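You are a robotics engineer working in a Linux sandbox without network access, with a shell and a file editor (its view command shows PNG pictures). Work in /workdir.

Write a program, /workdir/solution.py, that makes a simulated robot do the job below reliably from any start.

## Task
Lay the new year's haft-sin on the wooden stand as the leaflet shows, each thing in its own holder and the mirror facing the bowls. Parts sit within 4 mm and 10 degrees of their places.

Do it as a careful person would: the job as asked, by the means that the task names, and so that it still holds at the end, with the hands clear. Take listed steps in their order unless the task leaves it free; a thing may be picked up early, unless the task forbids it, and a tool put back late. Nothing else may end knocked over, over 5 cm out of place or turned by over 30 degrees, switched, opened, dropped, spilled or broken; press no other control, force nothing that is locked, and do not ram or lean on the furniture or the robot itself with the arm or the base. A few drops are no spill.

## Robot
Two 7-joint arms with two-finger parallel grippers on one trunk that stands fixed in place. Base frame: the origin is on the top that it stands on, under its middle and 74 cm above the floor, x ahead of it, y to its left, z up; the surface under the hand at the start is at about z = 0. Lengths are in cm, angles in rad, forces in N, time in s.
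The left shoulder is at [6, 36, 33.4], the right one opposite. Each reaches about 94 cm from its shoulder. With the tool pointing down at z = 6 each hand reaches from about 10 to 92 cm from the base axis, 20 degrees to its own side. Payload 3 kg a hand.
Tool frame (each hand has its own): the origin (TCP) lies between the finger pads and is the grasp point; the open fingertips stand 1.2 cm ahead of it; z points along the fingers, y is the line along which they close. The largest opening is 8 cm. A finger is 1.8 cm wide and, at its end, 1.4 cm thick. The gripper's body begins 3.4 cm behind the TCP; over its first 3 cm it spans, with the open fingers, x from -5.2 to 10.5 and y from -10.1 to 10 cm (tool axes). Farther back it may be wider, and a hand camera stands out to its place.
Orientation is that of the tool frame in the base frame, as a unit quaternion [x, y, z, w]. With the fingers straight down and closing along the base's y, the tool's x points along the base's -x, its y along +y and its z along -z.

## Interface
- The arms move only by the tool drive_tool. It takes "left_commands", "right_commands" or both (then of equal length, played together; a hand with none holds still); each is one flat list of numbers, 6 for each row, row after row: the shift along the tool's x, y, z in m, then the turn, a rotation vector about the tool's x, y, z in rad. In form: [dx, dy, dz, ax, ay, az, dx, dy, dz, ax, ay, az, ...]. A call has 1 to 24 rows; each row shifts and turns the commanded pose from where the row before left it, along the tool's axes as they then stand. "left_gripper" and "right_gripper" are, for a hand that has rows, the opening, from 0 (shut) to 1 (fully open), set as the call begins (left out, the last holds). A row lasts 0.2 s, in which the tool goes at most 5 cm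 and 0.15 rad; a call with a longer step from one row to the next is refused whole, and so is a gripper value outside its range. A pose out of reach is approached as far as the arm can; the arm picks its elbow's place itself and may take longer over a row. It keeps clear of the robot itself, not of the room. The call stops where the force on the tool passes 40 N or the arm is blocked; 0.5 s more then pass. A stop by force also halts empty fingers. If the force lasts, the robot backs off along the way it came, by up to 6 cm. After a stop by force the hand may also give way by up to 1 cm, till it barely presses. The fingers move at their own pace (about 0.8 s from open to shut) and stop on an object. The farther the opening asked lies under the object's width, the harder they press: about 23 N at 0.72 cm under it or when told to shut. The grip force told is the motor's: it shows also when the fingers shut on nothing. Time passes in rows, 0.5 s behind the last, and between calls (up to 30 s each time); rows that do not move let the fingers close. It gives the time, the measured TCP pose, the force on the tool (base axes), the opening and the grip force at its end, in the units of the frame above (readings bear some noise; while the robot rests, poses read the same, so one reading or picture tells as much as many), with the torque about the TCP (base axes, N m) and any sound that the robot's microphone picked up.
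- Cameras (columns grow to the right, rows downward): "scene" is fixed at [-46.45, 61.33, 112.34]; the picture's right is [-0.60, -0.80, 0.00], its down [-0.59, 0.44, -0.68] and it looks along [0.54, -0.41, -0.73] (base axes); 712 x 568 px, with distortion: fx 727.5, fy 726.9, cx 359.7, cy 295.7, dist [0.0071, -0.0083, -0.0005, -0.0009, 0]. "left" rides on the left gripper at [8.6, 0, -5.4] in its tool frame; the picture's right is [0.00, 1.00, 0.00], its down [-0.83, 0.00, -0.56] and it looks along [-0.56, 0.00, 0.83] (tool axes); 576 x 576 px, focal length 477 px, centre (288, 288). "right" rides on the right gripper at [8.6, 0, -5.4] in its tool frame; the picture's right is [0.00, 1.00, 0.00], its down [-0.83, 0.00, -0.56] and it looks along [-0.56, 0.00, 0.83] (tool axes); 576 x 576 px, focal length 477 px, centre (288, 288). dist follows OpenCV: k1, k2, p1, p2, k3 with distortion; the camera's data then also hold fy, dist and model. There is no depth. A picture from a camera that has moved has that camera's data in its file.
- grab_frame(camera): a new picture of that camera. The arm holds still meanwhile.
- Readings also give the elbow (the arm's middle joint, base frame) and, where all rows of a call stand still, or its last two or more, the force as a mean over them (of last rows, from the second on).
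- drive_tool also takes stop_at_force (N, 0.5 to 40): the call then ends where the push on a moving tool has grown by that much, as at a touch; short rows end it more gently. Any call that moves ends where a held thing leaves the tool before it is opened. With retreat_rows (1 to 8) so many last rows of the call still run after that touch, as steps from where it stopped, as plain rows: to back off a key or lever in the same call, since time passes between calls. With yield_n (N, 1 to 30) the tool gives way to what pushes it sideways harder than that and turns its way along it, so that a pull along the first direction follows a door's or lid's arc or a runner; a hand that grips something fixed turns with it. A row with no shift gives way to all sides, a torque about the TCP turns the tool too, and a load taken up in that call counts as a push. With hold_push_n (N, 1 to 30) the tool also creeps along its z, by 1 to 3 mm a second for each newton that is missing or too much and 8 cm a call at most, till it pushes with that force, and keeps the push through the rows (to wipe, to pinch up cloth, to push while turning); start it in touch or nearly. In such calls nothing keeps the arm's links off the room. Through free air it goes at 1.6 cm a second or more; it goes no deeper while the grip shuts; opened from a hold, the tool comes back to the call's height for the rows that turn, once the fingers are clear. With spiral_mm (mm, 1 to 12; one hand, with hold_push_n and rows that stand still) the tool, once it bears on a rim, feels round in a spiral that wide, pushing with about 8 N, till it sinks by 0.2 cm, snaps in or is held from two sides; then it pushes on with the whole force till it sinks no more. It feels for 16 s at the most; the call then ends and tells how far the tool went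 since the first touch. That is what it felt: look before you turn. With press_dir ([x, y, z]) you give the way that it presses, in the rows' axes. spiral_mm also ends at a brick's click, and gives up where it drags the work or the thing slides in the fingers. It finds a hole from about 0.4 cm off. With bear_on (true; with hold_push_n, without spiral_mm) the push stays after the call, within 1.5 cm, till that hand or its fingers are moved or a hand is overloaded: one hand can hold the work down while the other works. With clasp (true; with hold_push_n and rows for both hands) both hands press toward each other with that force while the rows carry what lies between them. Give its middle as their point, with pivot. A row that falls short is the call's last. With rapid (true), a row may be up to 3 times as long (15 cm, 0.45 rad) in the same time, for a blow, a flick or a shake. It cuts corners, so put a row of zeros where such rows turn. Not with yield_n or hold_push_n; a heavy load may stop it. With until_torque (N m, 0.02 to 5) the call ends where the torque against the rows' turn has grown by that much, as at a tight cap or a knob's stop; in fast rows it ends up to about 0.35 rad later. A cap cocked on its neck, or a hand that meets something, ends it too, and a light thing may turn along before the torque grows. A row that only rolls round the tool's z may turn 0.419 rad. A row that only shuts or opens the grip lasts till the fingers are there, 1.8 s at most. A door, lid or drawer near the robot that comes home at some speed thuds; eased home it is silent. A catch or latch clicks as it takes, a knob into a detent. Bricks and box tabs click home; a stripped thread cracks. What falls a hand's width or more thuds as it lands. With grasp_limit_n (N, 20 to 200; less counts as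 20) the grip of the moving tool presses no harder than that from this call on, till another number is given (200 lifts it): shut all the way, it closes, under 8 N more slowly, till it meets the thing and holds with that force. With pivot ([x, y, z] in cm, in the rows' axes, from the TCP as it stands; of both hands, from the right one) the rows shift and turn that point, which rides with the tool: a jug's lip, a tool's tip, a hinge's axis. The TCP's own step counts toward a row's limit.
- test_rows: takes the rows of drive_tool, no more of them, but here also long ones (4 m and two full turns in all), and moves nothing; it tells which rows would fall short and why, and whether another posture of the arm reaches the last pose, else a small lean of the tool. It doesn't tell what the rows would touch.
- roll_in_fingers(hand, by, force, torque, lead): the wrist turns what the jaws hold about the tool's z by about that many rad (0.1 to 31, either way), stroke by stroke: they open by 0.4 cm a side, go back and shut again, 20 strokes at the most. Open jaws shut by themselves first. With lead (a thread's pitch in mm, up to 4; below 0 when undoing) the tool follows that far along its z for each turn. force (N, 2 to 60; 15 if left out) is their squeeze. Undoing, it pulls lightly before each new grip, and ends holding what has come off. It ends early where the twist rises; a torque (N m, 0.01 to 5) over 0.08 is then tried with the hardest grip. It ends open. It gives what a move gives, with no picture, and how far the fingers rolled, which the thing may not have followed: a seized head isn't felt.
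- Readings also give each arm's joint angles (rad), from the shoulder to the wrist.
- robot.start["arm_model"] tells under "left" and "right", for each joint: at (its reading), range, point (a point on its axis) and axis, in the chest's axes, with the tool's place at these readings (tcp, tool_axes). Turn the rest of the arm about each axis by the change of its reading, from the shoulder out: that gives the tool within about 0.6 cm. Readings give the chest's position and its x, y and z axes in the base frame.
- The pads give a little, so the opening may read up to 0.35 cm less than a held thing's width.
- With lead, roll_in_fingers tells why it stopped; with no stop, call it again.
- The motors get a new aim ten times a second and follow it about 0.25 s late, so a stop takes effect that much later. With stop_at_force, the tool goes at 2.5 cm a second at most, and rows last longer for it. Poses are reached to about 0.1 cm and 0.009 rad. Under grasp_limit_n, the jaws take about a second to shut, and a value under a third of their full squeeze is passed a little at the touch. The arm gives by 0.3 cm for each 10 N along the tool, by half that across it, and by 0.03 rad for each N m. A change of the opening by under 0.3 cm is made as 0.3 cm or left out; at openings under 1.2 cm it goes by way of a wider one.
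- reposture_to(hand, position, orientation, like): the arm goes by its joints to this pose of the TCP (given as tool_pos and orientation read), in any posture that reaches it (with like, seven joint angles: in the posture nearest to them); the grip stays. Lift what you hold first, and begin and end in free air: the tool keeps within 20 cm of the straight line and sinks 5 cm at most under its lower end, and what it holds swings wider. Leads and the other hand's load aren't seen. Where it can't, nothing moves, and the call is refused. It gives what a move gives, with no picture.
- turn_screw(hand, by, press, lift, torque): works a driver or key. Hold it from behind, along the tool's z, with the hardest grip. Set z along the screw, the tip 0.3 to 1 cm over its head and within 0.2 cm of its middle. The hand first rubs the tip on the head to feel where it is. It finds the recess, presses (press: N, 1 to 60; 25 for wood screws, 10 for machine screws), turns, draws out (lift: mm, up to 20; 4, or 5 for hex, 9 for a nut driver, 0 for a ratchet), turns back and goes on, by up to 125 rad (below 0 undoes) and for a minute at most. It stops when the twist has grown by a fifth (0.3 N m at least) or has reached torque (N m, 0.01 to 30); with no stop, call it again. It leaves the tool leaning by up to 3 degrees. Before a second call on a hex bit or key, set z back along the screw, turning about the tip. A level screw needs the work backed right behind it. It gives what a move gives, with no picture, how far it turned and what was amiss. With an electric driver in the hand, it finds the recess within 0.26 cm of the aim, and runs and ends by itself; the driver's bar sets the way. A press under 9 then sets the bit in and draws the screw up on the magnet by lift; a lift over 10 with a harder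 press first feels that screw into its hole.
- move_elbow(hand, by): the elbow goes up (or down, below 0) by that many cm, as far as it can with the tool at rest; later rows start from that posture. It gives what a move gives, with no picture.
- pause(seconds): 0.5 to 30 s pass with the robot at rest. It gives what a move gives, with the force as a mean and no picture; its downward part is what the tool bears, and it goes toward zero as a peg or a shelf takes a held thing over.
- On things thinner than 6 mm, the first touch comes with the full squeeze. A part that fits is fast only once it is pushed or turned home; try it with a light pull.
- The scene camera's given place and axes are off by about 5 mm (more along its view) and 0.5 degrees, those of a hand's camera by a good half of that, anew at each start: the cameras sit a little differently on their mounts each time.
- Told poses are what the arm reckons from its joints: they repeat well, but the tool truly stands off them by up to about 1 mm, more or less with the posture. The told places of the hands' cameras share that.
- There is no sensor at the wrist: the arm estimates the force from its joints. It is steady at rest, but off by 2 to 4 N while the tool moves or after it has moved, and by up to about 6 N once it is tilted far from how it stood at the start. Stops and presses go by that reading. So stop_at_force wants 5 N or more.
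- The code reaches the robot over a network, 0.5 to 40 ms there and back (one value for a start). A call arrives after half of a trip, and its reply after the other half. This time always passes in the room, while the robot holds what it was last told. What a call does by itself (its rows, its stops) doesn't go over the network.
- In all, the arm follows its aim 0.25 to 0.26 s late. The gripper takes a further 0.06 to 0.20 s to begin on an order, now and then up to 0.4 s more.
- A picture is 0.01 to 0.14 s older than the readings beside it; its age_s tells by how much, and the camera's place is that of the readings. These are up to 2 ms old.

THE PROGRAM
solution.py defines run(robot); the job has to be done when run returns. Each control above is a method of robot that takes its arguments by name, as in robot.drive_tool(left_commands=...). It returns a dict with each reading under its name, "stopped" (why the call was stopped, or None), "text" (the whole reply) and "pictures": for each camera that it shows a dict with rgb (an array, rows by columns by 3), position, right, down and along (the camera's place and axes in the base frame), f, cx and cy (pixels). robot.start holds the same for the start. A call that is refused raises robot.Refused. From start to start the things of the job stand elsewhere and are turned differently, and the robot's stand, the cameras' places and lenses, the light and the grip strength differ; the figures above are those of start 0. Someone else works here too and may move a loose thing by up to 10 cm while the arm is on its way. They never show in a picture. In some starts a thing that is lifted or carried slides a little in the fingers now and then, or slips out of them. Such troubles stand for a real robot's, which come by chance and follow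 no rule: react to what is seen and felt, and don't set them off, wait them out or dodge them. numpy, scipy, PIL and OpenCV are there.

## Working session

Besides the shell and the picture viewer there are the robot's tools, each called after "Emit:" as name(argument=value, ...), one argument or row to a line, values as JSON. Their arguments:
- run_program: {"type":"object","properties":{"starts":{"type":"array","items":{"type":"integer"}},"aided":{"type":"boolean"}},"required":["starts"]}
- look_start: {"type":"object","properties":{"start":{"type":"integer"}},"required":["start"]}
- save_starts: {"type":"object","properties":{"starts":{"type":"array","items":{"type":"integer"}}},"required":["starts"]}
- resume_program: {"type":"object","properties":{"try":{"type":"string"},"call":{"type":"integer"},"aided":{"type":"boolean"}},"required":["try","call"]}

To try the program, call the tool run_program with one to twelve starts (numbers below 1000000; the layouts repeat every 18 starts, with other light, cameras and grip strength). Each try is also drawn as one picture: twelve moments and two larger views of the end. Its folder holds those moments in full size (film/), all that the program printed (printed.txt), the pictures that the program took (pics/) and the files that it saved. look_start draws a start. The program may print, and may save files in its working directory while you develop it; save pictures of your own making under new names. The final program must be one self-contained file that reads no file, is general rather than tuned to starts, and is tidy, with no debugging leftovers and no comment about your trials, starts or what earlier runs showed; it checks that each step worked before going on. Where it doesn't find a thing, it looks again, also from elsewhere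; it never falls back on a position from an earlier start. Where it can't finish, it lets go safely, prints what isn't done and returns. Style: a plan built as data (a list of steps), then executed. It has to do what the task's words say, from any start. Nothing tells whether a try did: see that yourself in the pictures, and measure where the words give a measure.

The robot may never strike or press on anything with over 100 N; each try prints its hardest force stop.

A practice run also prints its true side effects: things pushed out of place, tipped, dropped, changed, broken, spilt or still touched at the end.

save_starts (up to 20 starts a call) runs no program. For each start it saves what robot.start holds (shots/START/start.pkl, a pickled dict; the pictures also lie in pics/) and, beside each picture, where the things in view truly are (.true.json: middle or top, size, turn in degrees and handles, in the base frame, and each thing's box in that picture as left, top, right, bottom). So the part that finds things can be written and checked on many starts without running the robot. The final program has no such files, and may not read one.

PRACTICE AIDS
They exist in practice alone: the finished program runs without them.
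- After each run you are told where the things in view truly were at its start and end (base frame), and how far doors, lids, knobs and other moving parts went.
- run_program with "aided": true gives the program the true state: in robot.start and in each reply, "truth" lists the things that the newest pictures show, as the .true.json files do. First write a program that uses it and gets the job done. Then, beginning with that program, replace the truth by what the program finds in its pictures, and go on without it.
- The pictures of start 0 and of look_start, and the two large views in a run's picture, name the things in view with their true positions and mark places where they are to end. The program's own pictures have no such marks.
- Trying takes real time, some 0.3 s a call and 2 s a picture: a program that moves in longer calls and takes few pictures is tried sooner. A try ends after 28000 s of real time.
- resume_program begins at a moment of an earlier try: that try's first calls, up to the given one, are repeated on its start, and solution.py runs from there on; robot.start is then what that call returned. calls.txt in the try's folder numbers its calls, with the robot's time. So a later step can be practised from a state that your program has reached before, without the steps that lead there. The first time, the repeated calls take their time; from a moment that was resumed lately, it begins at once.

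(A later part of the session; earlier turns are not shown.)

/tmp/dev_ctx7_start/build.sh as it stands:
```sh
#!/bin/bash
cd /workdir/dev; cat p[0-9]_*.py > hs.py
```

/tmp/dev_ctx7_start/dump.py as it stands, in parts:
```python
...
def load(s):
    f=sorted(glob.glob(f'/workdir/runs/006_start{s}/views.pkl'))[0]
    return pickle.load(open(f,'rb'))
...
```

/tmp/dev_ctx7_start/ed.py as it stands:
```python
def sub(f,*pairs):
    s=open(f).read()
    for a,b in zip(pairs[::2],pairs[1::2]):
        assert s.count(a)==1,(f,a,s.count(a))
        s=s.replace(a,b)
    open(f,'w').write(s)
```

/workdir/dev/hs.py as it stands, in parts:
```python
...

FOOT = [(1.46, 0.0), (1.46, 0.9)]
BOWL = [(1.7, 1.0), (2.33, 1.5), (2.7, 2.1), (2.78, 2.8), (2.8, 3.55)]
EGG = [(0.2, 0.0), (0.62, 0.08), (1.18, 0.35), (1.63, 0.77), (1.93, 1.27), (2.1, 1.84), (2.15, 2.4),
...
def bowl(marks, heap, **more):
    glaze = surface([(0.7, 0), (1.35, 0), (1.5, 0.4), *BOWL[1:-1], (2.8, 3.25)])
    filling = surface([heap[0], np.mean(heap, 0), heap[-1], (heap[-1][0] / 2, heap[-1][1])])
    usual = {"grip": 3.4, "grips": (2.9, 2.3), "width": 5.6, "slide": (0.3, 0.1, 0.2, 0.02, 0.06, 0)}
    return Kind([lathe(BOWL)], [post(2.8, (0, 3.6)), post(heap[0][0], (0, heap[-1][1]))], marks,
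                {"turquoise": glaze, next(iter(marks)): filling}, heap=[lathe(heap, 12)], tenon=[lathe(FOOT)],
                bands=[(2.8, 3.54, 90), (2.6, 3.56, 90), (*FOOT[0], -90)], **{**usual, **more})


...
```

```bash
cd /workdir/dev; cat p5_route.py; cat tracer.py
```

```text
# ------------------------------------------------------------------------------ planning a transfer

TRAVEL_HEIGHT = 30.0               # of the empty hand, over everything on the table
ENTRY = 6.0                        # the last stretch to a grasp goes along the fingers
PLAY, TIGHT_PLAY = 1.5, 0.9        # how much wider than a thing the jaws open: upright, fallen
HAND_ROOM, LINK_ROOM, CARRY_ROOM = 0.35, 1.0, 1.8      # the least clearances
CARRY_HEIGHT = 6.0                 # the least for a load, so that it passes over a stray bowl
CARRY_STEPS = 10
LEAN_COST = 4.0                    # for each rad of lean
ALL_YAWS = np.arange(-180, 180, 4) * DEG
TIGHT_ROOM = 0.12                  # the hand's least clearance at a fallen thing
RIGHTING_LEANS = np.arange(-76, 45, 5) * DEG           # at which a fallen thing may be taken up
TABLE_LEANS = (-56 * DEG, 36 * DEG)                    # between which it may be set on the table


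@dataclass
class Hold:
    """One way to have a thing in the fingers."""
    cost: float
    yaws: tuple                    # those that the hand may have at the thing, and at its goal
    leans: tuple                   # likewise; a change stands a fallen thing up
    grip: float                    # the height on the thing at which the jaws take it
    gap: float                     # their opening before and after
    lift: float = 0.0              # how far the TCP stays over that point
    room: float = HAND_ROOM

    def tool(self, thing, yaw):
        """The tool's pose at the thing, with the jaws square to a mirror or a fallen candle."""
        if not thing.kind.stout and (lies(thing.frame) or not thing.kind.round):
            square = azimuth(thing.frame) if thing.kind.round else heading(thing.frame) + np.pi / 2
            yaw += wrapped(2 * (square - yaw)) / 2
        point = thing.place + self.grip * thing.frame[:3, 2] + self.lift * UP
        return backed(tool_pose([*point, yaw, self.leans[0]]), thing.kind.short)

    def held(self, thing, tool):
        """The thing's frame in the tool's, once the jaws have centred it and set it square."""
        held = np.linalg.inv(tool) @ thing.frame
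        grip = held[:3, 3] + self.grip * held[:3, 2]
        held = pose(turn=turn_onto(held[:3, 2], held[:3, 2] * (1, 0, 1))) @ held
        return shifted(held, grip * (1, 0, 1) - held[:3, 3] - self.grip * held[:3, 2])


@dataclass
class Route:
    """How one arm takes a thing from where it stands to its goal."""
    arm: Arm
    hold: Hold
    joints: np.ndarray             # the posture over the thing
    carry: np.ndarray              # stances from over the thing to over the goal
    release: np.ndarray            # the tool's pose at the goal
    path: np.ndarray               # all the tool's poses, from over the thing to clear of the goal
    cost: float


def backed(tool, by):
    return shifted(tool, -by * tool[..., :3, 2])


def at_height(tool, z):
    return shifted(tool, np.multiply.outer(z - tool[..., 2, 3], UP))


def way_out(tool):
    """Poses (..., n, 4, 4) that take an open hand from a grasp to the travel height."""
    entry = backed(tool, ENTRY)
    heights = np.linspace(entry[..., 2, 3], TRAVEL_HEIGHT, 4)
    return np.stack([backed(tool, ENTRY / 2), *[at_height(entry, z) for z in heights]], -3)


def skyline(solids):
    """For each cell of the table's map, the height that keeps clear of the solids."""
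    rows, columns = (corner + CELL * np.arange(count) for corner, count in zip(MAP_CORNER, MAP_CELLS))
    heights = np.full(MAP_CELLS, CARRY_HEIGHT)
    for solid in solids:
        centre, size = solid.frame[:3, 3], np.linalg.norm(solid.span) + solid.grown + CARRY_ROOM
        near = np.ix_(np.abs(rows - centre[0]) < size, np.abs(columns - centre[1]) < size)
        top = centre[2] + np.abs(solid.frame[2, :3]) @ solid.span + solid.grown
        if 0 < top and 2 * centre[2] - top < TRAVEL_HEIGHT:
            over = solid.distance(grid(rows[near[0]], columns[near[1]], centre[2:])) < CARRY_ROOM
            heights[near] = np.maximum(heights[near], (top + CARRY_ROOM) * over.reshape(heights[near].shape))
    return heights


def carries(arm, starts, ends, load, heights):
    """The lowest level ways between stances, round the arm's foot or nearer to it."""
    foot = complex(*arm.chain.shoulder[:2])
    first, last = (stances[:, 0] + 1j * stances[:, 1] - foot for stances in (starts, ends))
    part = np.linspace(0, 1, 3 * CARRY_STEPS + 1)[:, None]
    straight = first + part * (last - first)
    arc = (abs(first) + part * (abs(last) - abs(first))) * np.exp(
        1j * (np.angle(first) + part * (np.angle(last) - np.angle(first))))
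    ways = []
    for bulge in (arc, straight, straight * (1 - part * (1 - part))):
        way = np.swapaxes(starts + part[..., None] * (ends - starts), 0, 1)
        way[..., 0], way[..., 1], way[..., 2] = (bulge.T + foot).real, (bulge.T + foot).imag, 0
        points = moved(tool_pose(way), load)
        cells = np.clip(np.rint((points[..., :2] - MAP_CORNER) / CELL).astype(int), 0, np.array(MAP_CELLS) - 1)
        needed = (heights[cells[..., 0], cells[..., 1]] - points[..., 2]).max((1, 2))
        way[..., 2] = np.maximum(needed, np.maximum(starts[:, 2], ends[:, 2]) + 3)[:, None]
        ways.append(way[:, ::3])
    ways = np.array(ways)
    return ways[np.argmin(ways[:, :, 0, 2] + np.arange(3)[:, None], 0), np.arange(len(starts))]


def squeeze(room, least, ample):
    """What it costs to have only this much room: nothing if it is ample, endless under the least."""
    return np.where(room < least, np.inf, 3 * np.clip((ample - room) / (ample - least), 0, 1) ** 2)


def crowding(own, world):
    """What an arm's tight room costs; the robot guards its own parts, so there it may be tried."""
    return squeeze(own, -1.0, 5) + 6 * np.maximum(0, LINK_ROOM - own) + squeeze(world, LINK_ROOM, 5)


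def hand_room(tools, gap, solids):
    """The room that the open hand has at these poses and on its way to them."""
    return np.min([clearance(moved(backed(tools, by), hand_points(gap)), solids)
                   for by in np.linspace(0, ENTRY, 3)], 0)


def roomy_stances(hold, end, point, anchor, solids):
    """Stances at one end of a route that put the tool's anchor at a point, and what their tightness costs.

    The best yaw of each sector is kept; right at the robot's trunk, where few will do, all are.
    """
    stances = np.array([(0, 0, 0, yaw, hold.leans[end]) for yaw in hold.yaws[end]])
    stances[:, :3] = point - tool_pose(stances)[:, :3, :3] @ anchor
    room = hand_room(tool_pose(stances), hold.gap, solids)
    sectors = np.array_split(np.arange(len(stances)), min(18 if point[0] > 10 else 90, len(stances)))
    best = [sector[np.argmax(room[sector])] for sector in sectors if room[sector].max() > hold.room]
    return stances[best], squeeze(room[best], hold.room, 1.6)


def footholds(arm, tools, solids):
    """Postures that reach these poses and can rise from them: the pose's index, the joints on the way up, the cost."""
    index, q = arm.chain.postures(tools)
    rising, rises = arm.chain.follow(q, way_out(tools[index]))
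    rising = np.concatenate([q[:, None], rising], 1)
    costs = (2 * arm.chain.strain(rising) + crowding(*arm.chain.room(rising, *solids))).max(1, initial=0)
    good = rises & (costs < np.inf)
    return index[good], rising[good], costs[good]


def routes_with(arm, hold, picks, places, load, solids, heights):
    """The routes that one arm has between roomy stances."""
    ends = []
    for stances, tightness in (picks, places):
        index, rising, costs = footholds(arm, tool_pose(stances), solids)
        if not len(index):
            return []
        ends.append((stances[index], rising, costs + tightness[index]))
    (picks, pick_q, pick_cost), (places, place_q, place_cost) = ends
    costs = hold.cost + pick_cost[:, None] + place_cost + 0.3 * np.abs(pick_q[:, None, 0] - place_q[:, 0]).sum(2)
    order = np.argsort(costs, None)
    for batch in range(0, min(len(order), 240), 40):
        i, j = np.tile(np.unravel_index(order[batch:batch + 40], costs.shape), 2)
        starts, ends = picks[i], places[j]
        turn = wrapped(ends[:, 3] - starts[:, 3])
        ends[:, 3] = starts[:, 3] + turn - 2 * np.pi * np.sign(turn) * (np.arange(len(i)) >= len(i) / 2)
        carry = carries(arm, starts, ends, load, heights)
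        grasp, release = tool_pose(starts)[:, None], tool_pose(ends)[:, None]
        onward = np.concatenate([tool_pose(carry), release, way_out(release[:, 0])], 1)
        q, arrives = arm.chain.follow(pick_q[i, 0], onward)
        good = np.flatnonzero(arrives & (carry[:, 0, 2] < TRAVEL_HEIGHT + 5))
        totals = (costs[i, j][good] + 0.15 * carry[good, 0, 2] + 2 * arm.chain.strain(q[good]).max(1)
                  + crowding(*arm.chain.room(q[good], *solids)).max(1))
        path = np.concatenate([way_out(grasp[:, 0])[:, -4::-1], grasp, onward[:, :-3], onward[:, -1:]], 1)
        found = [Route(arm, hold, pick_q[i[k], -1], carry[k], release[k, 0], path[k], total)
                 for k, total in zip(good, totals) if total < np.inf]
        if found:
            return found
    return []


def lean_cost(lean):
    return LEAN_COST * (abs(lean) + max(lean, 0))


def upright_holds(thing, goal):
    """The ways to hold a thing that stands."""
    kind = thing.kind
    sides = [(ALL_YAWS, ALL_YAWS)] if kind.round else [
        [[heading(frame) + half] for frame in (thing.frame, goal)] for half in (np.pi / 2, -np.pi / 2)]
    return [Hold(lean_cost((lean - kind.leans[0]) * DEG), yaws, (lean * DEG,) * 2, kind.grip, kind.width + PLAY)
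            for lean in kind.leans for yaws in sides]


def fallen_holds(thing, goal, solids):
    """The ways to hold a fallen thing and to turn it as its goal is; on the table, as near as may be."""
    kind, axis, found = thing.kind, thing.frame[:3, 2], []
    for yaw in azimuth(thing.frame) + np.arange(0, 360, 12 if kind.stout else 180) * DEG:
        along, across = pose(turn=-yaw * UP)[:2, :3] @ axis
        turn = np.arctan2(along, axis[2]) - np.sign(along) * tilt(goal)
        yaws = [yaw], [azimuth(goal) + np.pi * (along < 0)] if lies(goal) else ALL_YAWS
        for lean, grip in product(RIGHTING_LEANS, kind.grips) if abs(across) < 0.22 else ():
            wanted = wrapped(lean + turn)
            last = np.clip(wanted, *TABLE_LEANS) if on_table(goal) else wanted
            askew = abs(wanted - last)
            cost = (lean_cost(lean) + lean_cost(last)) / 2 + 8 * abs(across) + 12 * askew + 5 * (askew > 10 * DEG)
            hold = Hold(cost, yaws, (lean, last), grip, kind.width + TIGHT_PLAY, room=TIGHT_ROOM)
            lifts = np.arange(0, 0.8, 0.1)
            tools = shifted(np.tile(hold.tool(thing, yaw), (len(lifts), 1, 1)), lifts[:, None] * UP)
            room = hand_room(tools, hold.gap, solids)
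            fits = ((room > TIGHT_ROOM) & (kind.short + lifts * np.cos(lean) < 0.9)
                    & (clearance(moved(tools, HAND_BODY), thing.solids()) > 0))
            if fits.any() and -95 * DEG < last < 60 * DEG:
                best = np.argmin(np.where(fits, 2 * lifts + squeeze(room, TIGHT_ROOM, 0.5), np.inf))
                found.append(replace(hold, cost=cost + 2 * lifts[best], lift=lifts[best]))
    return found


def on_table(goal):
    return goal[2, 3] < 1.2


def toppled(thing):
    """Whether a stout thing lies so far over that it has to be stood on the table first."""
    return thing.kind.stout and tilt(thing.frame) > 35 * DEG


def plan_routes(arms, thing, goal, things):
    """The ways to bring the thing to the goal, the best first."""
    kind, routes, served = thing.kind, [], 0
    low = [TABLE] + [solid for other in things if other is not thing for solid in other.solids()]
    standing = WALL + MAST + low
    if clearance(moved(goal, kind.hull), [solid for other in things if other.kind.grip and other is not thing
                                          for solid in other.solids()]) < 0:
        return []
    heights = skyline(standing + [replace(solid, grown=-1.5) for arm in arms for solid in arm.chain.foot])
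    solids = {arm: (MAST + idle.chain.solids(PARKED), WALL, low) for arm, idle in zip(arms, arms[::-1])}
    if lies(thing.frame):
        holds = fallen_holds(thing, goal, standing)
        tools = np.array([hold.tool(thing, hold.yaws[0][0]) for hold in holds]).reshape(-1, 4, 4)
        holds = [holds[i] for i in {i for arm in arms for i in footholds(arm, tools, solids[arm])[0]}]
    else:
        thing = replace(thing, frame=pose(thing.place, heading(thing.frame) * UP))
        holds = upright_holds(thing, goal)
    for hold in sorted(holds, key=lambda hold: hold.cost):
        if served == 8 or any(route.cost < 5 + hold.cost for route in routes):
            break
        grasp = hold.tool(thing, hold.yaws[0][0])
        held, release = hold.held(thing, grasp), tool_pose([0, 0, 0, 0, hold.leans[1]])
        under = np.r_[(release @ held)[:2, 3], moved(release @ held, kind.hull)[:, 2].min()]
        picks = roomy_stances(hold, 0, thing.place, (thing.place - grasp[:3, 3]) @ grasp[:3, :3], standing)
        places = roomy_stances(hold, 1, goal[:3, 3] * (1, 1, not on_table(goal)), under @ release[:3, :3], standing)
        load = np.vstack([hand_points(kind.width)[::2], *[solid.at(held).filling() for solid in kind.solids]])
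        found = [route for arm in arms if len(picks[0]) and len(places[0])
                 for route in routes_with(arm, hold, picks, places, load, solids[arm], heights)]
        routes, served = routes + found, served + bool(found)
    return sorted(routes, key=lambda route: route.cost)


def varied(routes, count=6):
    """The best routes of which no two are alike."""
    chosen = []
    for route in routes:
        if all(route.arm is not other.arm or np.abs(route.joints - other.joints).max() > 0.6
               or abs(route.carry[-1, 3] - other.carry[-1, 3]) > 0.8 for other in chosen):
            chosen.append(route)
    return chosen[:count]


def free_spots(arms, thing, things):
    """Poses for the thing on the table with room all round, those handy for both arms first."""
    spots = grid(np.arange(12, 64, 3), np.arange(-57, 58, 3), [0])
    solids = WALL + MAST + [solid for arm in arms for solid in arm.chain.foot]
    solids += [solid for other in things if other is not thing for solid in other.solids()]
    room = clearance(spots[:, None] + 1.5 * UP, solids, enough=12.0)
    reach = np.array([np.linalg.norm(spots[:, :2] - arm.chain.shoulder[:2], axis=1) for arm in arms])
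    chosen = []
    for i in np.argsort(np.square((reach - 48) / 12).sum(0) - room):
        if room[i] > 5 and all(np.linalg.norm(spots[i] - spot) > 9 for spot in [thing.place, *chosen]):
            chosen.append(spots[i])
    if thing.kind.stout:
        return [pose(spot) for spot in chosen[:8]]
    flat = pose(thing.kind.width / 2 * UP, (0, np.pi / 2, 0)) @ pose(-thing.kind.middle)
    return [pose(spot, turn * DEG * UP) @ flat for spot in chosen[:4] for turn in range(0, 360, 60)]


def detours(arms, thing, goal, things):
    """Moves, of the thing or of one in its way, that bring it nearer to a route to the goal."""
    def can_go_on(thing, things):
        goals = free_spots(arms, thing, things)[:2] if toppled(thing) else [goal]
        return any(plan_routes(arms, thing, one, things) for one in goals)

    def remoteness(other):
        apart = min(np.linalg.norm(other.middle - place) for place in (thing.middle, goal[:3, 3]))
        return apart + 15 * bool(other.holder)

    movers = [other for other in things if other.kind.stout or other.kind.grip and lies(other.frame)]
    for mover in sorted(movers, key=remoteness)[:5]:
        without, misses = [other for other in things if other is not mover], 0
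        for spot in free_spots(arms, mover, things) if mover is thing or can_go_on(thing, without) else ():
            after = replace(mover, frame=spot)
            if misses < 4 and (mover is thing and toppled(thing)
                               or can_go_on(after if mover is thing else thing, [*without, after])):
                if plan_routes(arms, mover, spot, things):
                    yield mover, spot
                misses += 1


# dev-only tracing of hs.Job
import resource,faulthandler,sys,pickle,traceback,time,numpy as np,cv2
sys.path.insert(0,'/workdir/dev')
import hs
from hs import *
from devlib import NAMES,vec
LOG=open('trace.txt','w'); VIEWS=[]; STATE={'truth':[],'n':0,'t':0,'job':None}
faulthandler.enable(LOG)
def say(*a): print(*a,file=LOG,flush=True)
class Spy:
    def __init__(s,r): s._r=r; s.start=r.start; s.Refused=r.Refused
    def __getattr__(s,n):
        f=getattr(s._r,n)
        def g(**k):
            STATE['n']+=1
            r=f(**k)
            if n=='grab_frame': STATE['truth']=r.get('truth') or []; STATE['pic']=r['pictures'][k['camera']]
            if n=='test_rows' and 'fall short' in r['text']: say('   test_rows:',r['text'][:200].replace('\n',' '))
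            if r.get('time'): STATE['t']=r['time']
            if 'left the tool' in (r.get('stopped') or ''): say('   DROP at',r['left_tool_pos'] if 'left_commands' in k else r['right_tool_pos'])
            elif r.get('stopped') and not k.get('stop_at_force')==TOUCH: say('   stopped',n,r['stopped'][:150])
            return r
        return g
def true_of(th):
    tr=[t for t in STATE['truth'] if NAMES.get(t['name'])==th.name]
    return min(tr,key=lambda t:np.linalg.norm(np.array(t['centre'])-th.middle)) if tr else None
def true_err(th):
    t=true_of(th)
    if not t: return ''
    return 'err %s truetilt %s'%(np.r_[th.middle[:2]-t['centre'][:2],moved(th.frame,th.kind.hull)[:,2].min()-t['foot_top_z'][0] if lies(th.frame) else th.place[2]-t['foot_top_z'][0]],t['tilt'])
def wrap(cls,name,before=None,after=None):
    f=getattr(cls,name)
    def g(*a,**k):
        if before: before(*a,**k)
        r=f(*a,**k)
        if after: after(r,*a,**k)
        return r
    setattr(cls,name,g)
def keep(v,arm):
    v.n=len(VIEWS); VIEWS.append(dict(side=arm.side,pic=dict(STATE['pic'],rgb=cv2.imencode('.png',STATE['pic']['rgb'])[1]),gap=arm.gap,mount=arm.camera_mount,fix=arm.camera_fix.copy(),truth=STATE['truth'],fits=[],things=[(t.name,t.frame.copy(),t.holder) for t in STATE['job'].things],tool=arm.tool,call=STATE['n']))
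wrap(hs,'picture',after=keep)
wrap(Scene,'__init__',before=lambda job,r:STATE.update(job=job))
def meas(r,views,thing,things,spread,pivot=None):
    names=[sys._getframe(i).f_code.co_name for i in (2,3,4)]
    caller=next(n for n in names if n not in('remeasured','<genexpr>','<listcomp>','g'))
    if caller in('sightings','refresh','refined','worth','find_anyhow'): return
    for w in views: VIEWS[w.n]['fits'].append((caller,r.name,thing.frame.copy(),camera_frame(VIEWS[w.n]['pic'])@np.linalg.inv(w.told)@r.frame))
    P=thing.frame if pivot is None else pivot
    d=vec(np.linalg.inv(P)@r.frame@np.linalg.inv(thing.frame)@P)
    if r.name=='stand':
        if names[1]=='sight_in_hand' or caller!='stand_shift': say(f'   v{views[0].n} stand a{r.agreed:.2f} {d[:3]}')
    else: say(f'   v{[v.n for v in views]} {caller} {r.name} q{r.quality:.2f} a{r.agreed:.2f} change {d} tilt {tilt(r.frame)/DEG:.1f}',true_err(r))
wrap(hs,'measured',after=meas)
wrap(Scene,'survey',after=lambda r,job:say('survey t',STATE['t'],'views',len(VIEWS),[(t.name,round(t.quality,2)) for t in job.things if t.quality<.7],'missing',job.missing(KINDS),vec(job.named('stand').frame),*[vec(a.camera_fix) for a in job.arms]))
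wrap(Job,'attempt',before=lambda job,n,h:say('LAY',n,h,'t',STATE['t'],'call',STATE['n']))
wrap(Job,'inspect',before=lambda job:say('LAY inspect t',STATE['t'],'call',STATE['n']))
wrap(Scene,'search',before=lambda job,*a:say('  SEARCH',a,job.last_seen.get(a[0])),after=lambda r,job,n:found(job.things[-1]))
def found(th):
    say('  FOUND',th.middle,'tilt',round(tilt(th.frame)/DEG),'az',round(azimuth(th.frame)/DEG),'q%.2f a%.2f'%(th.quality,th.agreed),true_err(th),'v',len(VIEWS)-1)
    for v in VIEWS[-3:]:
        v['fits'].append(('search',th.name,th.frame.copy(),th.frame.copy()))
        if true_of(th): v['fallen']=(th.name,true_of(th))
wrap(Scene,'travel',after=lambda r,job,arm,q:r or say('   NO TRAVEL',arm.side,arm.joints,q))
wrap(Job,'line_up',after=lambda r,job,th,g:say('  route',th.name,r and (r.arm.side,r.carry[0]/[1,1,1,DEG,DEG],r.carry[-1]/[1,1,1,DEG,DEG],round(r.cost,1),r.hold.grip,round(r.hold.lift,1)),'cpu',round(time.process_time())))
wrap(Job,'pick',after=lambda r,job,route,th:say('  held',vec(r)[:3],'gap',route.arm.gap))
def drove(r,arm,path,**k):
    if k.get('stop_at_force')==TOUCH: say('   touch miss',arm.tool[:3,3]-path[-1][:3,3]-UP,'gap',arm.gap,bool(r))
wrap(Job,'watch',after=lambda r,job,arm,th,n:say('  watch',len(r)==n,[(round(np.arctan2(*(th.place-v.frame[:3,3])[1::-1])/DEG),round(np.arcsin(unit(v.frame[:3,3]-th.place)[2])/DEG)) for v in r]))
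def sat(r,job,th,holder,views,spread):
    if views: say('  sits',r,th.name,'off',th.middle-moved(job.goal(holder),th.kind.middle[None])[0],'tilt %.1f q%.2f'%(tilt(th.frame)/DEG,th.quality))
wrap(Job,'sits',after=sat)
wrap(Job,'make_way',before=lambda *a:say('  MAKE WAY'))
wrap(Arm,'drive',after=drove)
oi=Trouble.__init__
def ti(s,*a):
    say('  TROUBLE',*a,'t',STATE.get('t'),'call',STATE['n'])
    oi(s,*a)
Trouble.__init__=ti
DeadEnd.__init__=lambda s,*a:(say('  TROUBLE DEADEND',*a),Exception.__init__(s,*a))[1]
def verdict():
    """true errors of the things against their holders, from the newest truths"""
    last={}
    for v in VIEWS:
        for t in v['truth']:
            n=NAMES.get(t['name'])
            if n=='candle': n+='L' if t['centre'][1]>STATE['job'].named('stand').place[1] else 'R'
            last[n]=t
    if 'stand' not in last: return
    S=true_stand=pose((*last['stand']['centre'][:2],0),(0,0,(last['stand']['yaw']+90)*DEG)); out=[]; ok=True
    for st in PLAN:
        n=st['thing']+({'left socket':'L','right socket':'R'}.get(st['holder'],'')); h=HOLDERS[st['holder']]
        if n not in last: out.append(n+' unseen'); ok=False; continue
        t=last[n]; e=np.r_[np.array(t['centre'][:2])-moved(S,np.array([[h.x,h.y,0]]))[0,:2],t['foot_top_z'][0]-1.8]
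        if np.linalg.norm(e)>.21 or t['tilt']>3: out.append(f"{n} {e} tilt {t['tilt']}")
        ok&=np.linalg.norm(e)<.4 and t['tilt']<10
    say('VERDICT','ok' if ok else 'BAD',last['stand']['centre'],*out)
def run(robot,main=None):
    t0=time.process_time()
    try: (main or hs.run)(Spy(robot))
    except Exception: say(traceback.format_exc()[-900:]); print(traceback.format_exc()[-150:])
    try: verdict()
    except Exception: say(traceback.format_exc()[-300:])
    say('END t',STATE.get('t'),'cpu',round(time.process_time()-t0),'views',len(VIEWS),'MB',resource.getrusage(0).ru_maxrss//1024); pickle.dump(VIEWS,open('views.pkl','wb'))
```

```bash
cd /workdir/dev; cat t_zfit.py; echo ------; cat t_hand2.py; echo ------; cat t_hand3.py; echo -----; cat devlib.py; cat ed.py; cat sm.sh; ls ../runs | tail -40
```

```text
# free-z fits of resting things in the final inspection views (on the stand) and in the survey views (on the table)
from devlib import *
import re,collections
Z=collections.defaultdict(list)
for run in sys.argv[1:]:
    T=open(f'/workdir/runs/{run}/trace.txt').read(); last=T.split('LAY inspect')[-1]
    ids=sorted({int(i) for m in re.findall(r'v\[([\d, ]+)\] sits',last)[:13] for i in m.split(',')})[:4]
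    V=run_views(run,only=set(ids)|set(range(17))); A=[V[i] for i in ids]; things=A[0].things
    stand=[t for t in things if t.name=='stand'][0]
    fix={v.arm.side:v.arm.camera_fix for v in A+[V[16],V[15],V[8]][::-1] if v}
    fix={s:[w for w in V if w and w.arm.side==s][-1].arm.camera_fix for s in('left','right')}
    Z['stand'].append(measured(A,stand,things,(.2,.2,.3,0,0,0.01)).place[2])
    for th in things:
        vs=[v for v in A if v.shows(th,things)>.6]
        if th.holder and len(vs)>2:
            f=measured(vs,th,things,(.2,.2,.3,0,0,0)); Z[th.name+' on stand'].append(f.place[2]-1.8)
    S=V[:16]
    for v in S: v.arm.camera_fix=fix[v.arm.side]
    for th in V[16].things:
        vs=[v for v in S if th.kind.grip and v.shows(th,V[16].things)>.9 and v.depth(th.middle)<60]
        if len(vs)>2 and th.place[2]<.1:
            f=measured(vs,th,V[16].things,(.2,.2,.3,0,0,0)); Z[th.name+' on table'].append(f.place[2])
for k in sorted(Z,key=lambda k:k[-5:]): print(k,np.array(Z[k]))
------
from devlib import *
import re
def cases(runs,want=lambda n:True):
  for f in sorted(sum([glob.glob(f'/workdir/runs/{r}_*/trace.txt') for r in runs.split(',')],[])):
    run=f.split('/')[3]; C=[]
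    for l in open(f):
        m=re.match(r"LAY (.+?) (slot|left .*|right .*|back .*|\w+ front ring) t",l)
        if m: name,holder=m[1],m[2]
        m=re.match(r"   v\[(.+?)\] sight_in_hand",l)
        if m:
            c=(name,holder,[int(x) for x in m[1].split(',')])
            if c not in C and want(name): C.append(c)
    V=run_views(run,only={i for c in C for i in c[2]})
    S=[t for w in V[:9] for t in w.truth if t['name']=='wooden stand'][0]['centre']
    for name,holder,ids in C:
        own,views=V[ids[0]],[V[i] for i in ids[1:]]; h=HOLDERS[holder]
        def st(v): return [x for x in v.d['fits'] if x[1]=='stand'][-1]
        own_stand=st(own)[3]
        for v in views:
            v.screens+=[p for p in (*own.screens,moved(own.tool,HAND_BODY)) if v.depth(p).min()<v.depth(own.tool[:3,3])]
            v.told=own_stand@np.linalg.inv(st(v)[3])@v.told
        prior=[x for x in own.d['fits'] if x[1]==name][0][2]
        th=min((t for t in own.things if t.name==name),key=lambda t:np.linalg.norm(t.place-prior[:3,3])); th.frame=prior
        tr=[t for t in own.truth if NAMES.get(t['name'])==name]
        if not tr: continue
        gt=np.array([S[0]+h.x,S[1]+h.y,1.8]); t=min(tr,key=lambda t:np.linalg.norm(np.array(t['centre'])-gt)); R=level(own.tool)[:3,:3]
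        ge=moved(own_stand,np.array([[h.x,h.y,1.8]]))[0]
        err=lambda x,t=t,R=R,d=ge-gt:(x.middle-np.array(t['centre'])-d)@R
        yield run[1:].replace('_start','s'),th,own,views,err,t
if __name__=='__main__':
  out=[]
  models=eval(sys.argv[3])
  for run,th,own,views,err,t in cases(sys.argv[1],lambda n:re.search(sys.argv[2],n)):
    fits=[measured([own,*views],th,own.things,s,level(own.tool)) for s in models]
    out.append(dict(run=run,name=th.name,n=len(views),lean=np.arcsin(-own.tool[2,0])/DEG,pri=err(th),T=t['tilt'],fits=[(err(f),tilt(f.frame)/DEG,f.agreed,(f.middle-th.middle)@level(own.tool)[:3,:3]) for f in fits]))
  pickle.dump(out,open(sys.argv[4],'wb'))
------
import pickle,numpy as np,re,sys
np.set_printoptions(precision=2,suppress=True,linewidth=200)
R=pickle.load(open('h1.pkl','rb'))+pickle.load(open('h2.pkl','rb'))
for pat in sys.argv[1].split(','):
  for n in (0,1):
    Q=[r for r in R if re.search(pat,r['name']) and (r['n']>0)==n]
    if not Q: continue
    print(pat,'watched',n,len(Q),'prior rms',np.sqrt(np.mean([r['pri']**2 for r in Q],0)))
    for m in range(len(Q[0]['fits'])):
        E=np.array([r['fits'][m][0] for r in Q]); print('  model',m,'mean',E.mean(0),'rms',np.sqrt((E**2).mean(0)),'max',abs(E).max(0),'tilt rms %.1f'%np.sqrt(np.mean([(r['fits'][m][1]-r['T'])**2 for r in Q])),'gain',np.percentile([r['fits'][m][2]-r['fits'][0][2] for r in Q],[50,90,100]))
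-----
import pickle,sys,glob,cv2,numpy as np,time
sys.path.insert(0,'/workdir/dev')
import hs
from hs import *
from dump import load,sheet
np.set_printoptions(precision=2,suppress=True,linewidth=170)
NAMES={'sumac bowl':'sumac','samanu bowl':'samanu','coin bowl':'coins','oleaster bowl':'oleaster','vinegar bowl':'vinegar','garlic bowl':'garlic','wheatgrass bowl':'wheatgrass','small apple':'apple','brass mirror':'mirror','red taper candle':'candle','blue wooden egg':'blue egg','yellow wooden egg':'yellow egg','leaflet':'leaflet','candle holder':'rack','egg rest':'egg rest','wooden stand':'stand'}
class FakeArm:
    def __init__(s,side,tool,pic):
        s.side=side; s.gap=8.0; s.camera_fix=np.eye(4); s.camera_mount=np.linalg.inv(tool)@camera_frame(pic); s.white=np.full(3,5.2,"f4")
def views_of(s):
    L=load(s); arms={}; V=[]
    for v in L:
        if v['side'] not in arms: arms[v['side']]=FakeArm(v['side'],v['tool'],v['pic'])
        w=View(arms[v['side']],v['pic']); w.rgb=v['pic']['rgb']; w.tag=v['tag']; w.truth=v['truth']; V.append(w)
    T=[]
    for v in L:
        for x in v['truth']:
            if not any(x['name']==t['name'] and np.allclose(x['centre'],t['centre'],atol=.5) for t in T): T.append(x)
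    return arms,V,pickle.load(open("/workdir/dev/lay.pkl","rb"))[s%18]
def draw(v,items,scale=1,crop=None,mask=None):
    im=v.rgb.astype("u1")
    if mask is not None: im[mask<.5]//=2
    im=cv2.resize(im,None,fx=scale,fy=scale,interpolation=cv2.INTER_CUBIC); allp=[]
    for frame,shapes in items:
        p,n=v.contours(frame,shapes) if isinstance(shapes,Kind) else v.outline(frame,shapes,3); uv=(v.project(moved(frame,p))+.5)*scale-.5; allp.append(uv)
        for u in uv:
            if abs(u).max()<5000: cv2.circle(im,(int(round(u[0])),int(round(u[1]))),0 if scale<2 else 1,(255,0,255),-1)
    if crop:
        uv=np.vstack(allp); c=(uv.min(0)+uv.max(0))/2
        im=cv2.getRectSubPix(im,(crop,crop),(float(int(c[0])),float(int(c[1]))))
    return im
def vec(F): return np.r_[F[:3,3],Rotation.from_matrix(F[:3,:3]).as_rotvec()/DEG]
def true_frame(t):
    n=NAMES[t['name']]; F=pose((t['centre'][0],t['centre'][1],t['foot_top_z'][0]),(0,0,(t['yaw']+90)*DEG if not KINDS[n].round else 0))
    if n=='leaflet': F=F@pose((-9.65,0,0))
    return F
def calibrated(s):
    FX=pickle.load(open('/workdir/dev/fx.pkl','rb')); arms,V,T=views_of(s)
    for side in arms: arms[side].camera_fix=FX[s,side]
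    return arms,V,pickle.load(open("/workdir/dev/lay.pkl","rb"))[s%18]
def old_views(run):
    B=pickle.load(open(f'/workdir/runs/{run}_start12/log.pkl','rb')); fx=np.load('/workdir/dev/ba1.npy'); out=[]
    for b in B:
        if b['cam']=='scene': out.append(None); continue
        st=b['st']; side=b['cam']; tool=pose(st[side+'_tool_pos'],Rotation.from_quat(st[side+'_orientation']).as_rotvec())
        a=FakeArm(side,tool,b['pic']); f=fx[:6] if side=='right' else fx[6:12]; a.camera_fix=pose(f[:3],f[3:]); a.gap=st[side+'_finger_gap']
        out.append(View(a,b['pic']))
    return out
def run_views(run,only=None):
    L=pickle.load(open(sorted(glob.glob(f'/workdir/runs/{run}*/views.pkl'),key=len)[0],'rb')); V=[]; white={}
    for i,v in enumerate(L):
        if only is not None and i not in only and i>8: V.append(None); continue
        if v['pic']['rgb'].ndim<3: v['pic']['rgb']=cv2.imdecode(v['pic']['rgb'],1)
        a=FakeArm(v['side'],np.eye(4),v['pic']); a.camera_mount=v['mount']; a.camera_fix=v['fix']; a.gap=v['gap']; a.white=white.get(v['side'],a.white)
        w=View(a,v['pic']); w.rgb=v['pic']['rgb']; white[v['side']]=a.white; w.d=v; w.truth=v['truth']; w.things=[Thing(n,f,1,1,h) for n,f,h in v['things']]; V.append(w)
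    return V
def show_fits(V,idx,cols=3,scale=1,out='a.png',only=None,pick=slice(None)):
    sheet([draw(V[i],[(f[3],KINDS[f[1]]) for f in V[i].d['fits'] if only is None or f[1]==only][pick],scale) for i in idx],cols,1,out)
def case_views(c):
    V=[]; white={}
    for v in c['views']:
        pic=dict(v['pic']); 
        if pic['rgb'].ndim<3: pic['rgb']=cv2.imdecode(pic['rgb'],1)
        a=FakeArm(v['side'],np.eye(4),pic); a.camera_mount=v['mount']; a.camera_fix=v['fix']; a.gap=v['gap']; a.white=white.get(v['side'],a.white)
        w=View(a,pic); w.rgb=pic['rgb']; white[v['side']]=a.white; w.d=v; w.truth=v['truth']; w.things=[Thing(n,f,1,1,h) for n,f,h in v['things']]; V.append(w)
    return V
def crop_at(v,p,size=110,scale=1.6,im=None):
    u=v.project(np.array(p,float)); return cv2.resize(cv2.getRectSubPix(v.rgb if im is None else im,(size,size),(float(u[0]),float(u[1]))),None,fx=scale,fy=scale,interpolation=cv2.INTER_CUBIC)
def sub(f,*pairs):
    s=open(f).read()
    for a,b in zip(pairs[::2],pairs[1::2]):
        assert s.count(a)==1,(f,a,s.count(a))
        s=s.replace(a,b)
    open(f,'w').write(s)
#!/bin/bash
# short summary of traces: sm.sh 013
for d in /workdir/runs/$1_*; do echo "== $(basename $d) $(tail -1 $d/trace.txt | cut -c1-60) touches $(grep -c 'touch miss' $d/trace.txt) $(grep VERDICT $d/trace.txt | cut -c1-300)"; grep -E "^LAY|TROUBLE|DROP|SEARCH|FOUND|MAKE|sits False|watch False|Error|test_rows|stopped|NO TRAVEL" $d/trace.txt | awk '/^LAY/{l=$0;next}{if(l!=""){print l;l=""};print}' | cut -c1-${2:-130} | head -${3:-25}; done
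014_start12
015_start12
016_start5
017_start13
018_start2
018_start9
019_start3
019_start4
020_start1
020_start12
021_start3
021_start4
022_start0
022_start1
022_start2
022_start5
022_start6
022_start7
022_start8
022_start9
023_start10
023_start12
023_start14
023_start16
023_start17
023_start8
024_start0
024_start10
024_start11
024_start7
024_start8
024_start9
025_start12
025_start13
025_start14
025_start15
025_start8
025_start9
026_start12
026_start15
```

```bash
cd /workdir/dev; export OMP_NUM_THREADS=1 OPENBLAS_NUM_THREADS=1; python -c "
import pickle
L=pickle.load(open('lay.pkl','rb'))
for t in L[0]: print(t['name'],t['size'],t['foot_top_z'],t['centre'])
"; cat shapefit.py | head -50; mkdir -p bak9; cp p*_*.py bak9/
```

```text
sumac bowl [5.6, 5.6, 4.5] [0.0, 4.5] [16.3, -22.8, 2.3]
samanu bowl [5.6, 5.6, 3.9] [0.0, 3.9] [30.3, 47.8, 2.0]
coin bowl [5.6, 5.6, 4.0] [0.0, 4.1] [23.1, -37.1, 2.0]
oleaster bowl [5.6, 5.6, 4.7] [0.0, 4.7] [53.4, 34.6, 2.4]
vinegar bowl [5.6, 5.6, 3.6] [0.0, 3.6] [12.2, 6.7, 1.8]
garlic bowl [5.6, 5.6, 5.7] [0.0, 5.7] [28.0, -18.9, 2.9]
wheatgrass bowl [5.6, 5.6, 8.8] [0.0, 8.8] [56.0, 17.1, 4.4]
small apple [5.7, 5.4, 5.2] [0.0, 5.2] [17.6, 51.6, 2.6]
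brass mirror [10.4, 0.8, 16.6] [0.8, 17.4] [43.4, 42.4, 9.1]
red taper candle [1.8, 1.8, 11.0] [0.8, 11.8] [41.6, 49.4, 6.3]
blue wooden egg [4.3, 4.1, 5.5] [0.0, 5.5] [40.5, -33.9, 2.7]
red taper candle [1.8, 1.8, 11.0] [0.8, 11.8] [39.3, 36.6, 6.3]
yellow wooden egg [4.3, 4.1, 5.5] [0.0, 5.5] [30.4, -29.0, 2.7]
leaflet [42.0, 19.3, 26.5] [0.0, 26.5] [61.2, -17.0, 13.3]
candle holder [17.0, 7.0, 2.8] [0.0, 2.8] [41.6, 42.7, 1.4]
egg rest [14.0, 6.0, 1.9] [0.0, 1.9] [43.0, -21.5, 1.0]
wooden stand [41.0, 20.4, 4.2] [0.0, 4.2] [33.2, 10.0, 2.1]
from devlib import *
from scipy.optimize import least_squares
def shapefit(items,make,p,sig,reaches=(6,4,3,2,2,1.5),shift=(1,1,.05),vivid=2.2):
    # items: (view,frame,mask); per item free shift
    p=np.array(p,float); p0=p.copy(); n=len(p); d=np.zeros((len(items),3))
    for reach in reaches:
        rows=[];rhs=[]
        for k,(v,F,mask) in enumerate(items):
            G=shifted(F,d[k]); S=make(p); Sd=[make(p+1e-3*np.eye(n)[j]) for j in range(n)]
            for si,shape in enumerate(S):
                uv=v.project(moved(G,shape)); o=cv2.convexHull(uv.astype('f4'),returnPoints=False)[:,0]; o2=np.roll(o,-1)
                e=uv[o2]-uv[o]; l=np.linalg.norm(e,axis=1); c=np.cumsum(l); t=np.arange(0,c[-1]-1e-3,3); s=np.searchsorted(c,t,'right'); w=((c[s]-t)/l[s])[:,None]
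                N=e[s,::-1]*(1,-1)/l[s,None]; at=lambda sh,G:v.project(moved(G,sh[o][s]*w+sh[o2][s]*(1-w)))
                u=at(shape,G); off=nearest_edges(v.edges(u,N,reach,mask,vivid),reach); ok=~np.isnan(off)
                J=np.zeros((len(u),n+3*len(items)))
                for j in range(n): J[:,j]=((at(Sd[j][si],G)-u)*N).sum(1)/1e-3
                for j in range(3): J[:,n+3*k+j]=((at(shape,shifted(G,1e-3*np.eye(3)[j]))-u)*N).sum(1)/1e-3
                rows.append(J[ok]); rhs.append(off[ok])
        J=np.vstack(rows); r=np.concatenate(rhs); x=np.zeros(J.shape[1]); pr=1/np.r_[sig*np.ones(n),np.tile(shift,len(items))]**2; cur=np.r_[p-p0,d.ravel()]
        for _ in range(6):
            w=.3/(1+((r-J@x)/(reach/4))**2); x=np.linalg.solve((J.T*w)@J+np.diag(pr),(J.T*w)@r-pr*cur)
        p=p+x[:n]; d=d+x[n:].reshape(-1,3)
    print('p',p,'medres %.2f'%np.median(abs(r-J@x)),'n',len(items),'shift rms',d.std(0))
    return p,[shifted(F,d[k]) for k,(v,F,m) in enumerate(items)]
def gather(names,starts=(18,20,21,22,23,24,25,27),maxd=46):
    out=[]
    for s in starts:
        arms,V,T=calibrated(s); things=[Thing(NAMES[t['name']],true_frame(t)) for t in T]
        for th in things:
            if th.name not in names: continue
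            for v in V:
                m=v.mask_for(th,things)
                if np.linalg.norm(v.frame[:3,3]-th.place)<maxd and sample(v.mask(),v.project(moved(th.frame,th.kind.hull))).min()>.99 and (likeness(v,th) or 0)>.7: out.append((v,th.frame,m))
    return out
```

```bash
cd /workdir/dev; export OMP_NUM_THREADS=1 OPENBLAS_NUM_THREADS=1; cp hs.py hs_old.py
python - <<'E'
from ed import sub
sub('p1_shapes.py',
"FOOT = [(1.46, 0.0), (1.46, 0.9)]\nBOWL = [(1.7, 1.0), (2.33, 1.5), (2.7, 2.1), (2.78, 2.8), (2.8, 3.55)]",
"FOOT = [(1.46, 0.05), (1.46, 1.0)]\nBOWL = [(1.7, 1.1), (2.33, 1.6), (2.7, 2.2), (2.78, 2.9), (2.8, 3.65)]",
"(2.8, 3.25)])","(2.8, 3.35)])",
"bands=[(2.8, 3.54, 90), (2.6, 3.56, 90),","bands=[(2.8, 3.64, 90), (2.6, 3.66, 90),")
E
./build.sh
M="[(0.3,0.1,0,0,0.06,0),(0.3,0.1,0,0,0,0),(0.3,0.1,0.2,0.02,0.06,0)]"
( python t_hand2.py 024,025 "sumac|samanu|coins|oleaster|vinegar|garlic" "$M" h1.pkl & python t_hand2.py 024,025 "wheat|egg|apple" "$M" h2.pkl; wait ) 2>&1 | tail -5
python t_hand3.py "sumac|samanu|coins|oleaster|vinegar,garlic,wheat,egg,apple"
```

```text
sumac|samanu|coins|oleaster|vinegar watched 0 41 prior rms [0.13 0.04 0.06]
  model 0 mean [0.03 0.   0.  ] rms [0.07 0.04 0.06] max [0.22 0.11 0.22] tilt rms 1.1 gain [0. 0. 0.]
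  model 1 mean [0.04 0.   0.  ] rms [0.06 0.04 0.06] max [0.19 0.11 0.22] tilt rms 1.0 gain [-0.02  0.03  0.06]
  model 2 mean [ 0.03  0.   -0.03] rms [0.09 0.04 0.12] max [0.25 0.1  0.22] tilt rms 1.0 gain [0.04 0.11 0.19]
sumac|samanu|coins|oleaster|vinegar watched 1 13 prior rms [0.16 0.05 0.09]
  model 0 mean [0.05 0.   0.01] rms [0.07 0.04 0.09] max [0.19 0.09 0.25] tilt rms 1.7 gain [0. 0. 0.]
  model 1 mean [0.05 0.   0.01] rms [0.08 0.05 0.09] max [0.18 0.09 0.25] tilt rms 1.6 gain [-0.04  0.01  0.02]
  model 2 mean [0.03 0.01 0.02] rms [0.08 0.04 0.11] max [0.18 0.1  0.23] tilt rms 1.7 gain [0.04 0.13 0.2 ]
garlic watched 0 13 prior rms [0.09 0.04 0.13]
  model 0 mean [-0.   -0.01  0.05] rms [0.08 0.06 0.13] max [0.25 0.13 0.42] tilt rms 1.8 gain [0. 0. 0.]
  model 1 mean [-0.   -0.01  0.05] rms [0.09 0.07 0.13] max [0.29 0.18 0.42] tilt rms 2.9 gain [-0.03  0.03  0.06]
  model 2 mean [ 0.   -0.01  0.01] rms [0.08 0.07 0.11] max [0.2  0.17 0.33] tilt rms 2.3 gain [0.01 0.05 0.06]
garlic watched 1 3 prior rms [0.11 0.04 0.29]
  model 0 mean [-0.1  -0.07  0.22] rms [0.15 0.1  0.29] max [0.25 0.13 0.47] tilt rms 6.2 gain [0. 0. 0.]
  model 1 mean [-0.09 -0.07  0.22] rms [0.15 0.1  0.29] max [0.26 0.12 0.47] tilt rms 5.4 gain [-0.01  0.    0.01]
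  model 2 mean [-0.06 -0.06  0.19] rms [0.1  0.09 0.24] max [0.16 0.12 0.39] tilt rms 5.2 gain [0.03 0.05 0.05]
wheat watched 0 4 prior rms [0.12 0.02 0.08]
  model 0 mean [-0.09 -0.    0.06] rms [0.12 0.02 0.08] max [0.22 0.03 0.15] tilt rms 0.4 gain [0. 0. 0.]
  model 1 mean [-0.09 -0.    0.06] rms [0.12 0.02 0.08] max [0.22 0.03 0.15] tilt rms 0.4 gain [0. 0. 0.]
  model 2 mean [-0.09 -0.    0.06] rms [0.12 0.02 0.08] max [0.22 0.03 0.15] tilt rms 0.4 gain [0. 0. 0.]
wheat watched 1 30 prior rms [0.13 0.05 0.43]
  model 0 mean [-0.11 -0.01 -0.16] rms [0.28 0.07 0.44] max [0.49 0.15 0.76] tilt rms 1.5 gain [0. 0. 0.]
  model 1 mean [-0.1  -0.02 -0.15] rms [0.28 0.07 0.43] max [0.5  0.14 0.74] tilt rms 1.2 gain [-0.01  0.01  0.17]
  model 2 mean [-0.06 -0.01 -0.17] rms [0.13 0.06 0.43] max [0.23 0.11 0.79] tilt rms 1.3 gain [0.02 0.09 0.43]
egg watched 0 16 prior rms [0.07 0.03 0.06]
  model 0 mean [ 0.04 -0.02 -0.04] rms [0.08 0.06 0.06] max [0.23 0.15 0.16] tilt rms 1.7 gain [0. 0. 0.]
  model 1 mean [ 0.12 -0.03 -0.04] rms [0.15 0.08 0.06] max [0.33 0.18 0.16] tilt rms 1.2 gain [-0.1 -0.   0. ]
  model 2 mean [ 0.05 -0.01 -0.05] rms [0.1  0.04 0.1 ] max [0.26 0.07 0.22] tilt rms 1.6 gain [0.05 0.26 0.38]
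apple watched 0 12 prior rms [0.15 0.04 0.05]
  model 0 mean [ 0.01 -0.01 -0.02] rms [0.03 0.03 0.05] max [0.09 0.1  0.08] tilt rms 2.0 gain [0. 0. 0.]
  model 1 mean [ 0.01 -0.01 -0.02] rms [0.03 0.03 0.05] max [0.09 0.09 0.08] tilt rms 1.2 gain [-0.02  0.01  0.09]
  model 2 mean [ 0.05 -0.01 -0.12] rms [0.08 0.03 0.16] max [0.2  0.09 0.27] tilt rms 1.5 gain [0.03 0.14 0.16]
```

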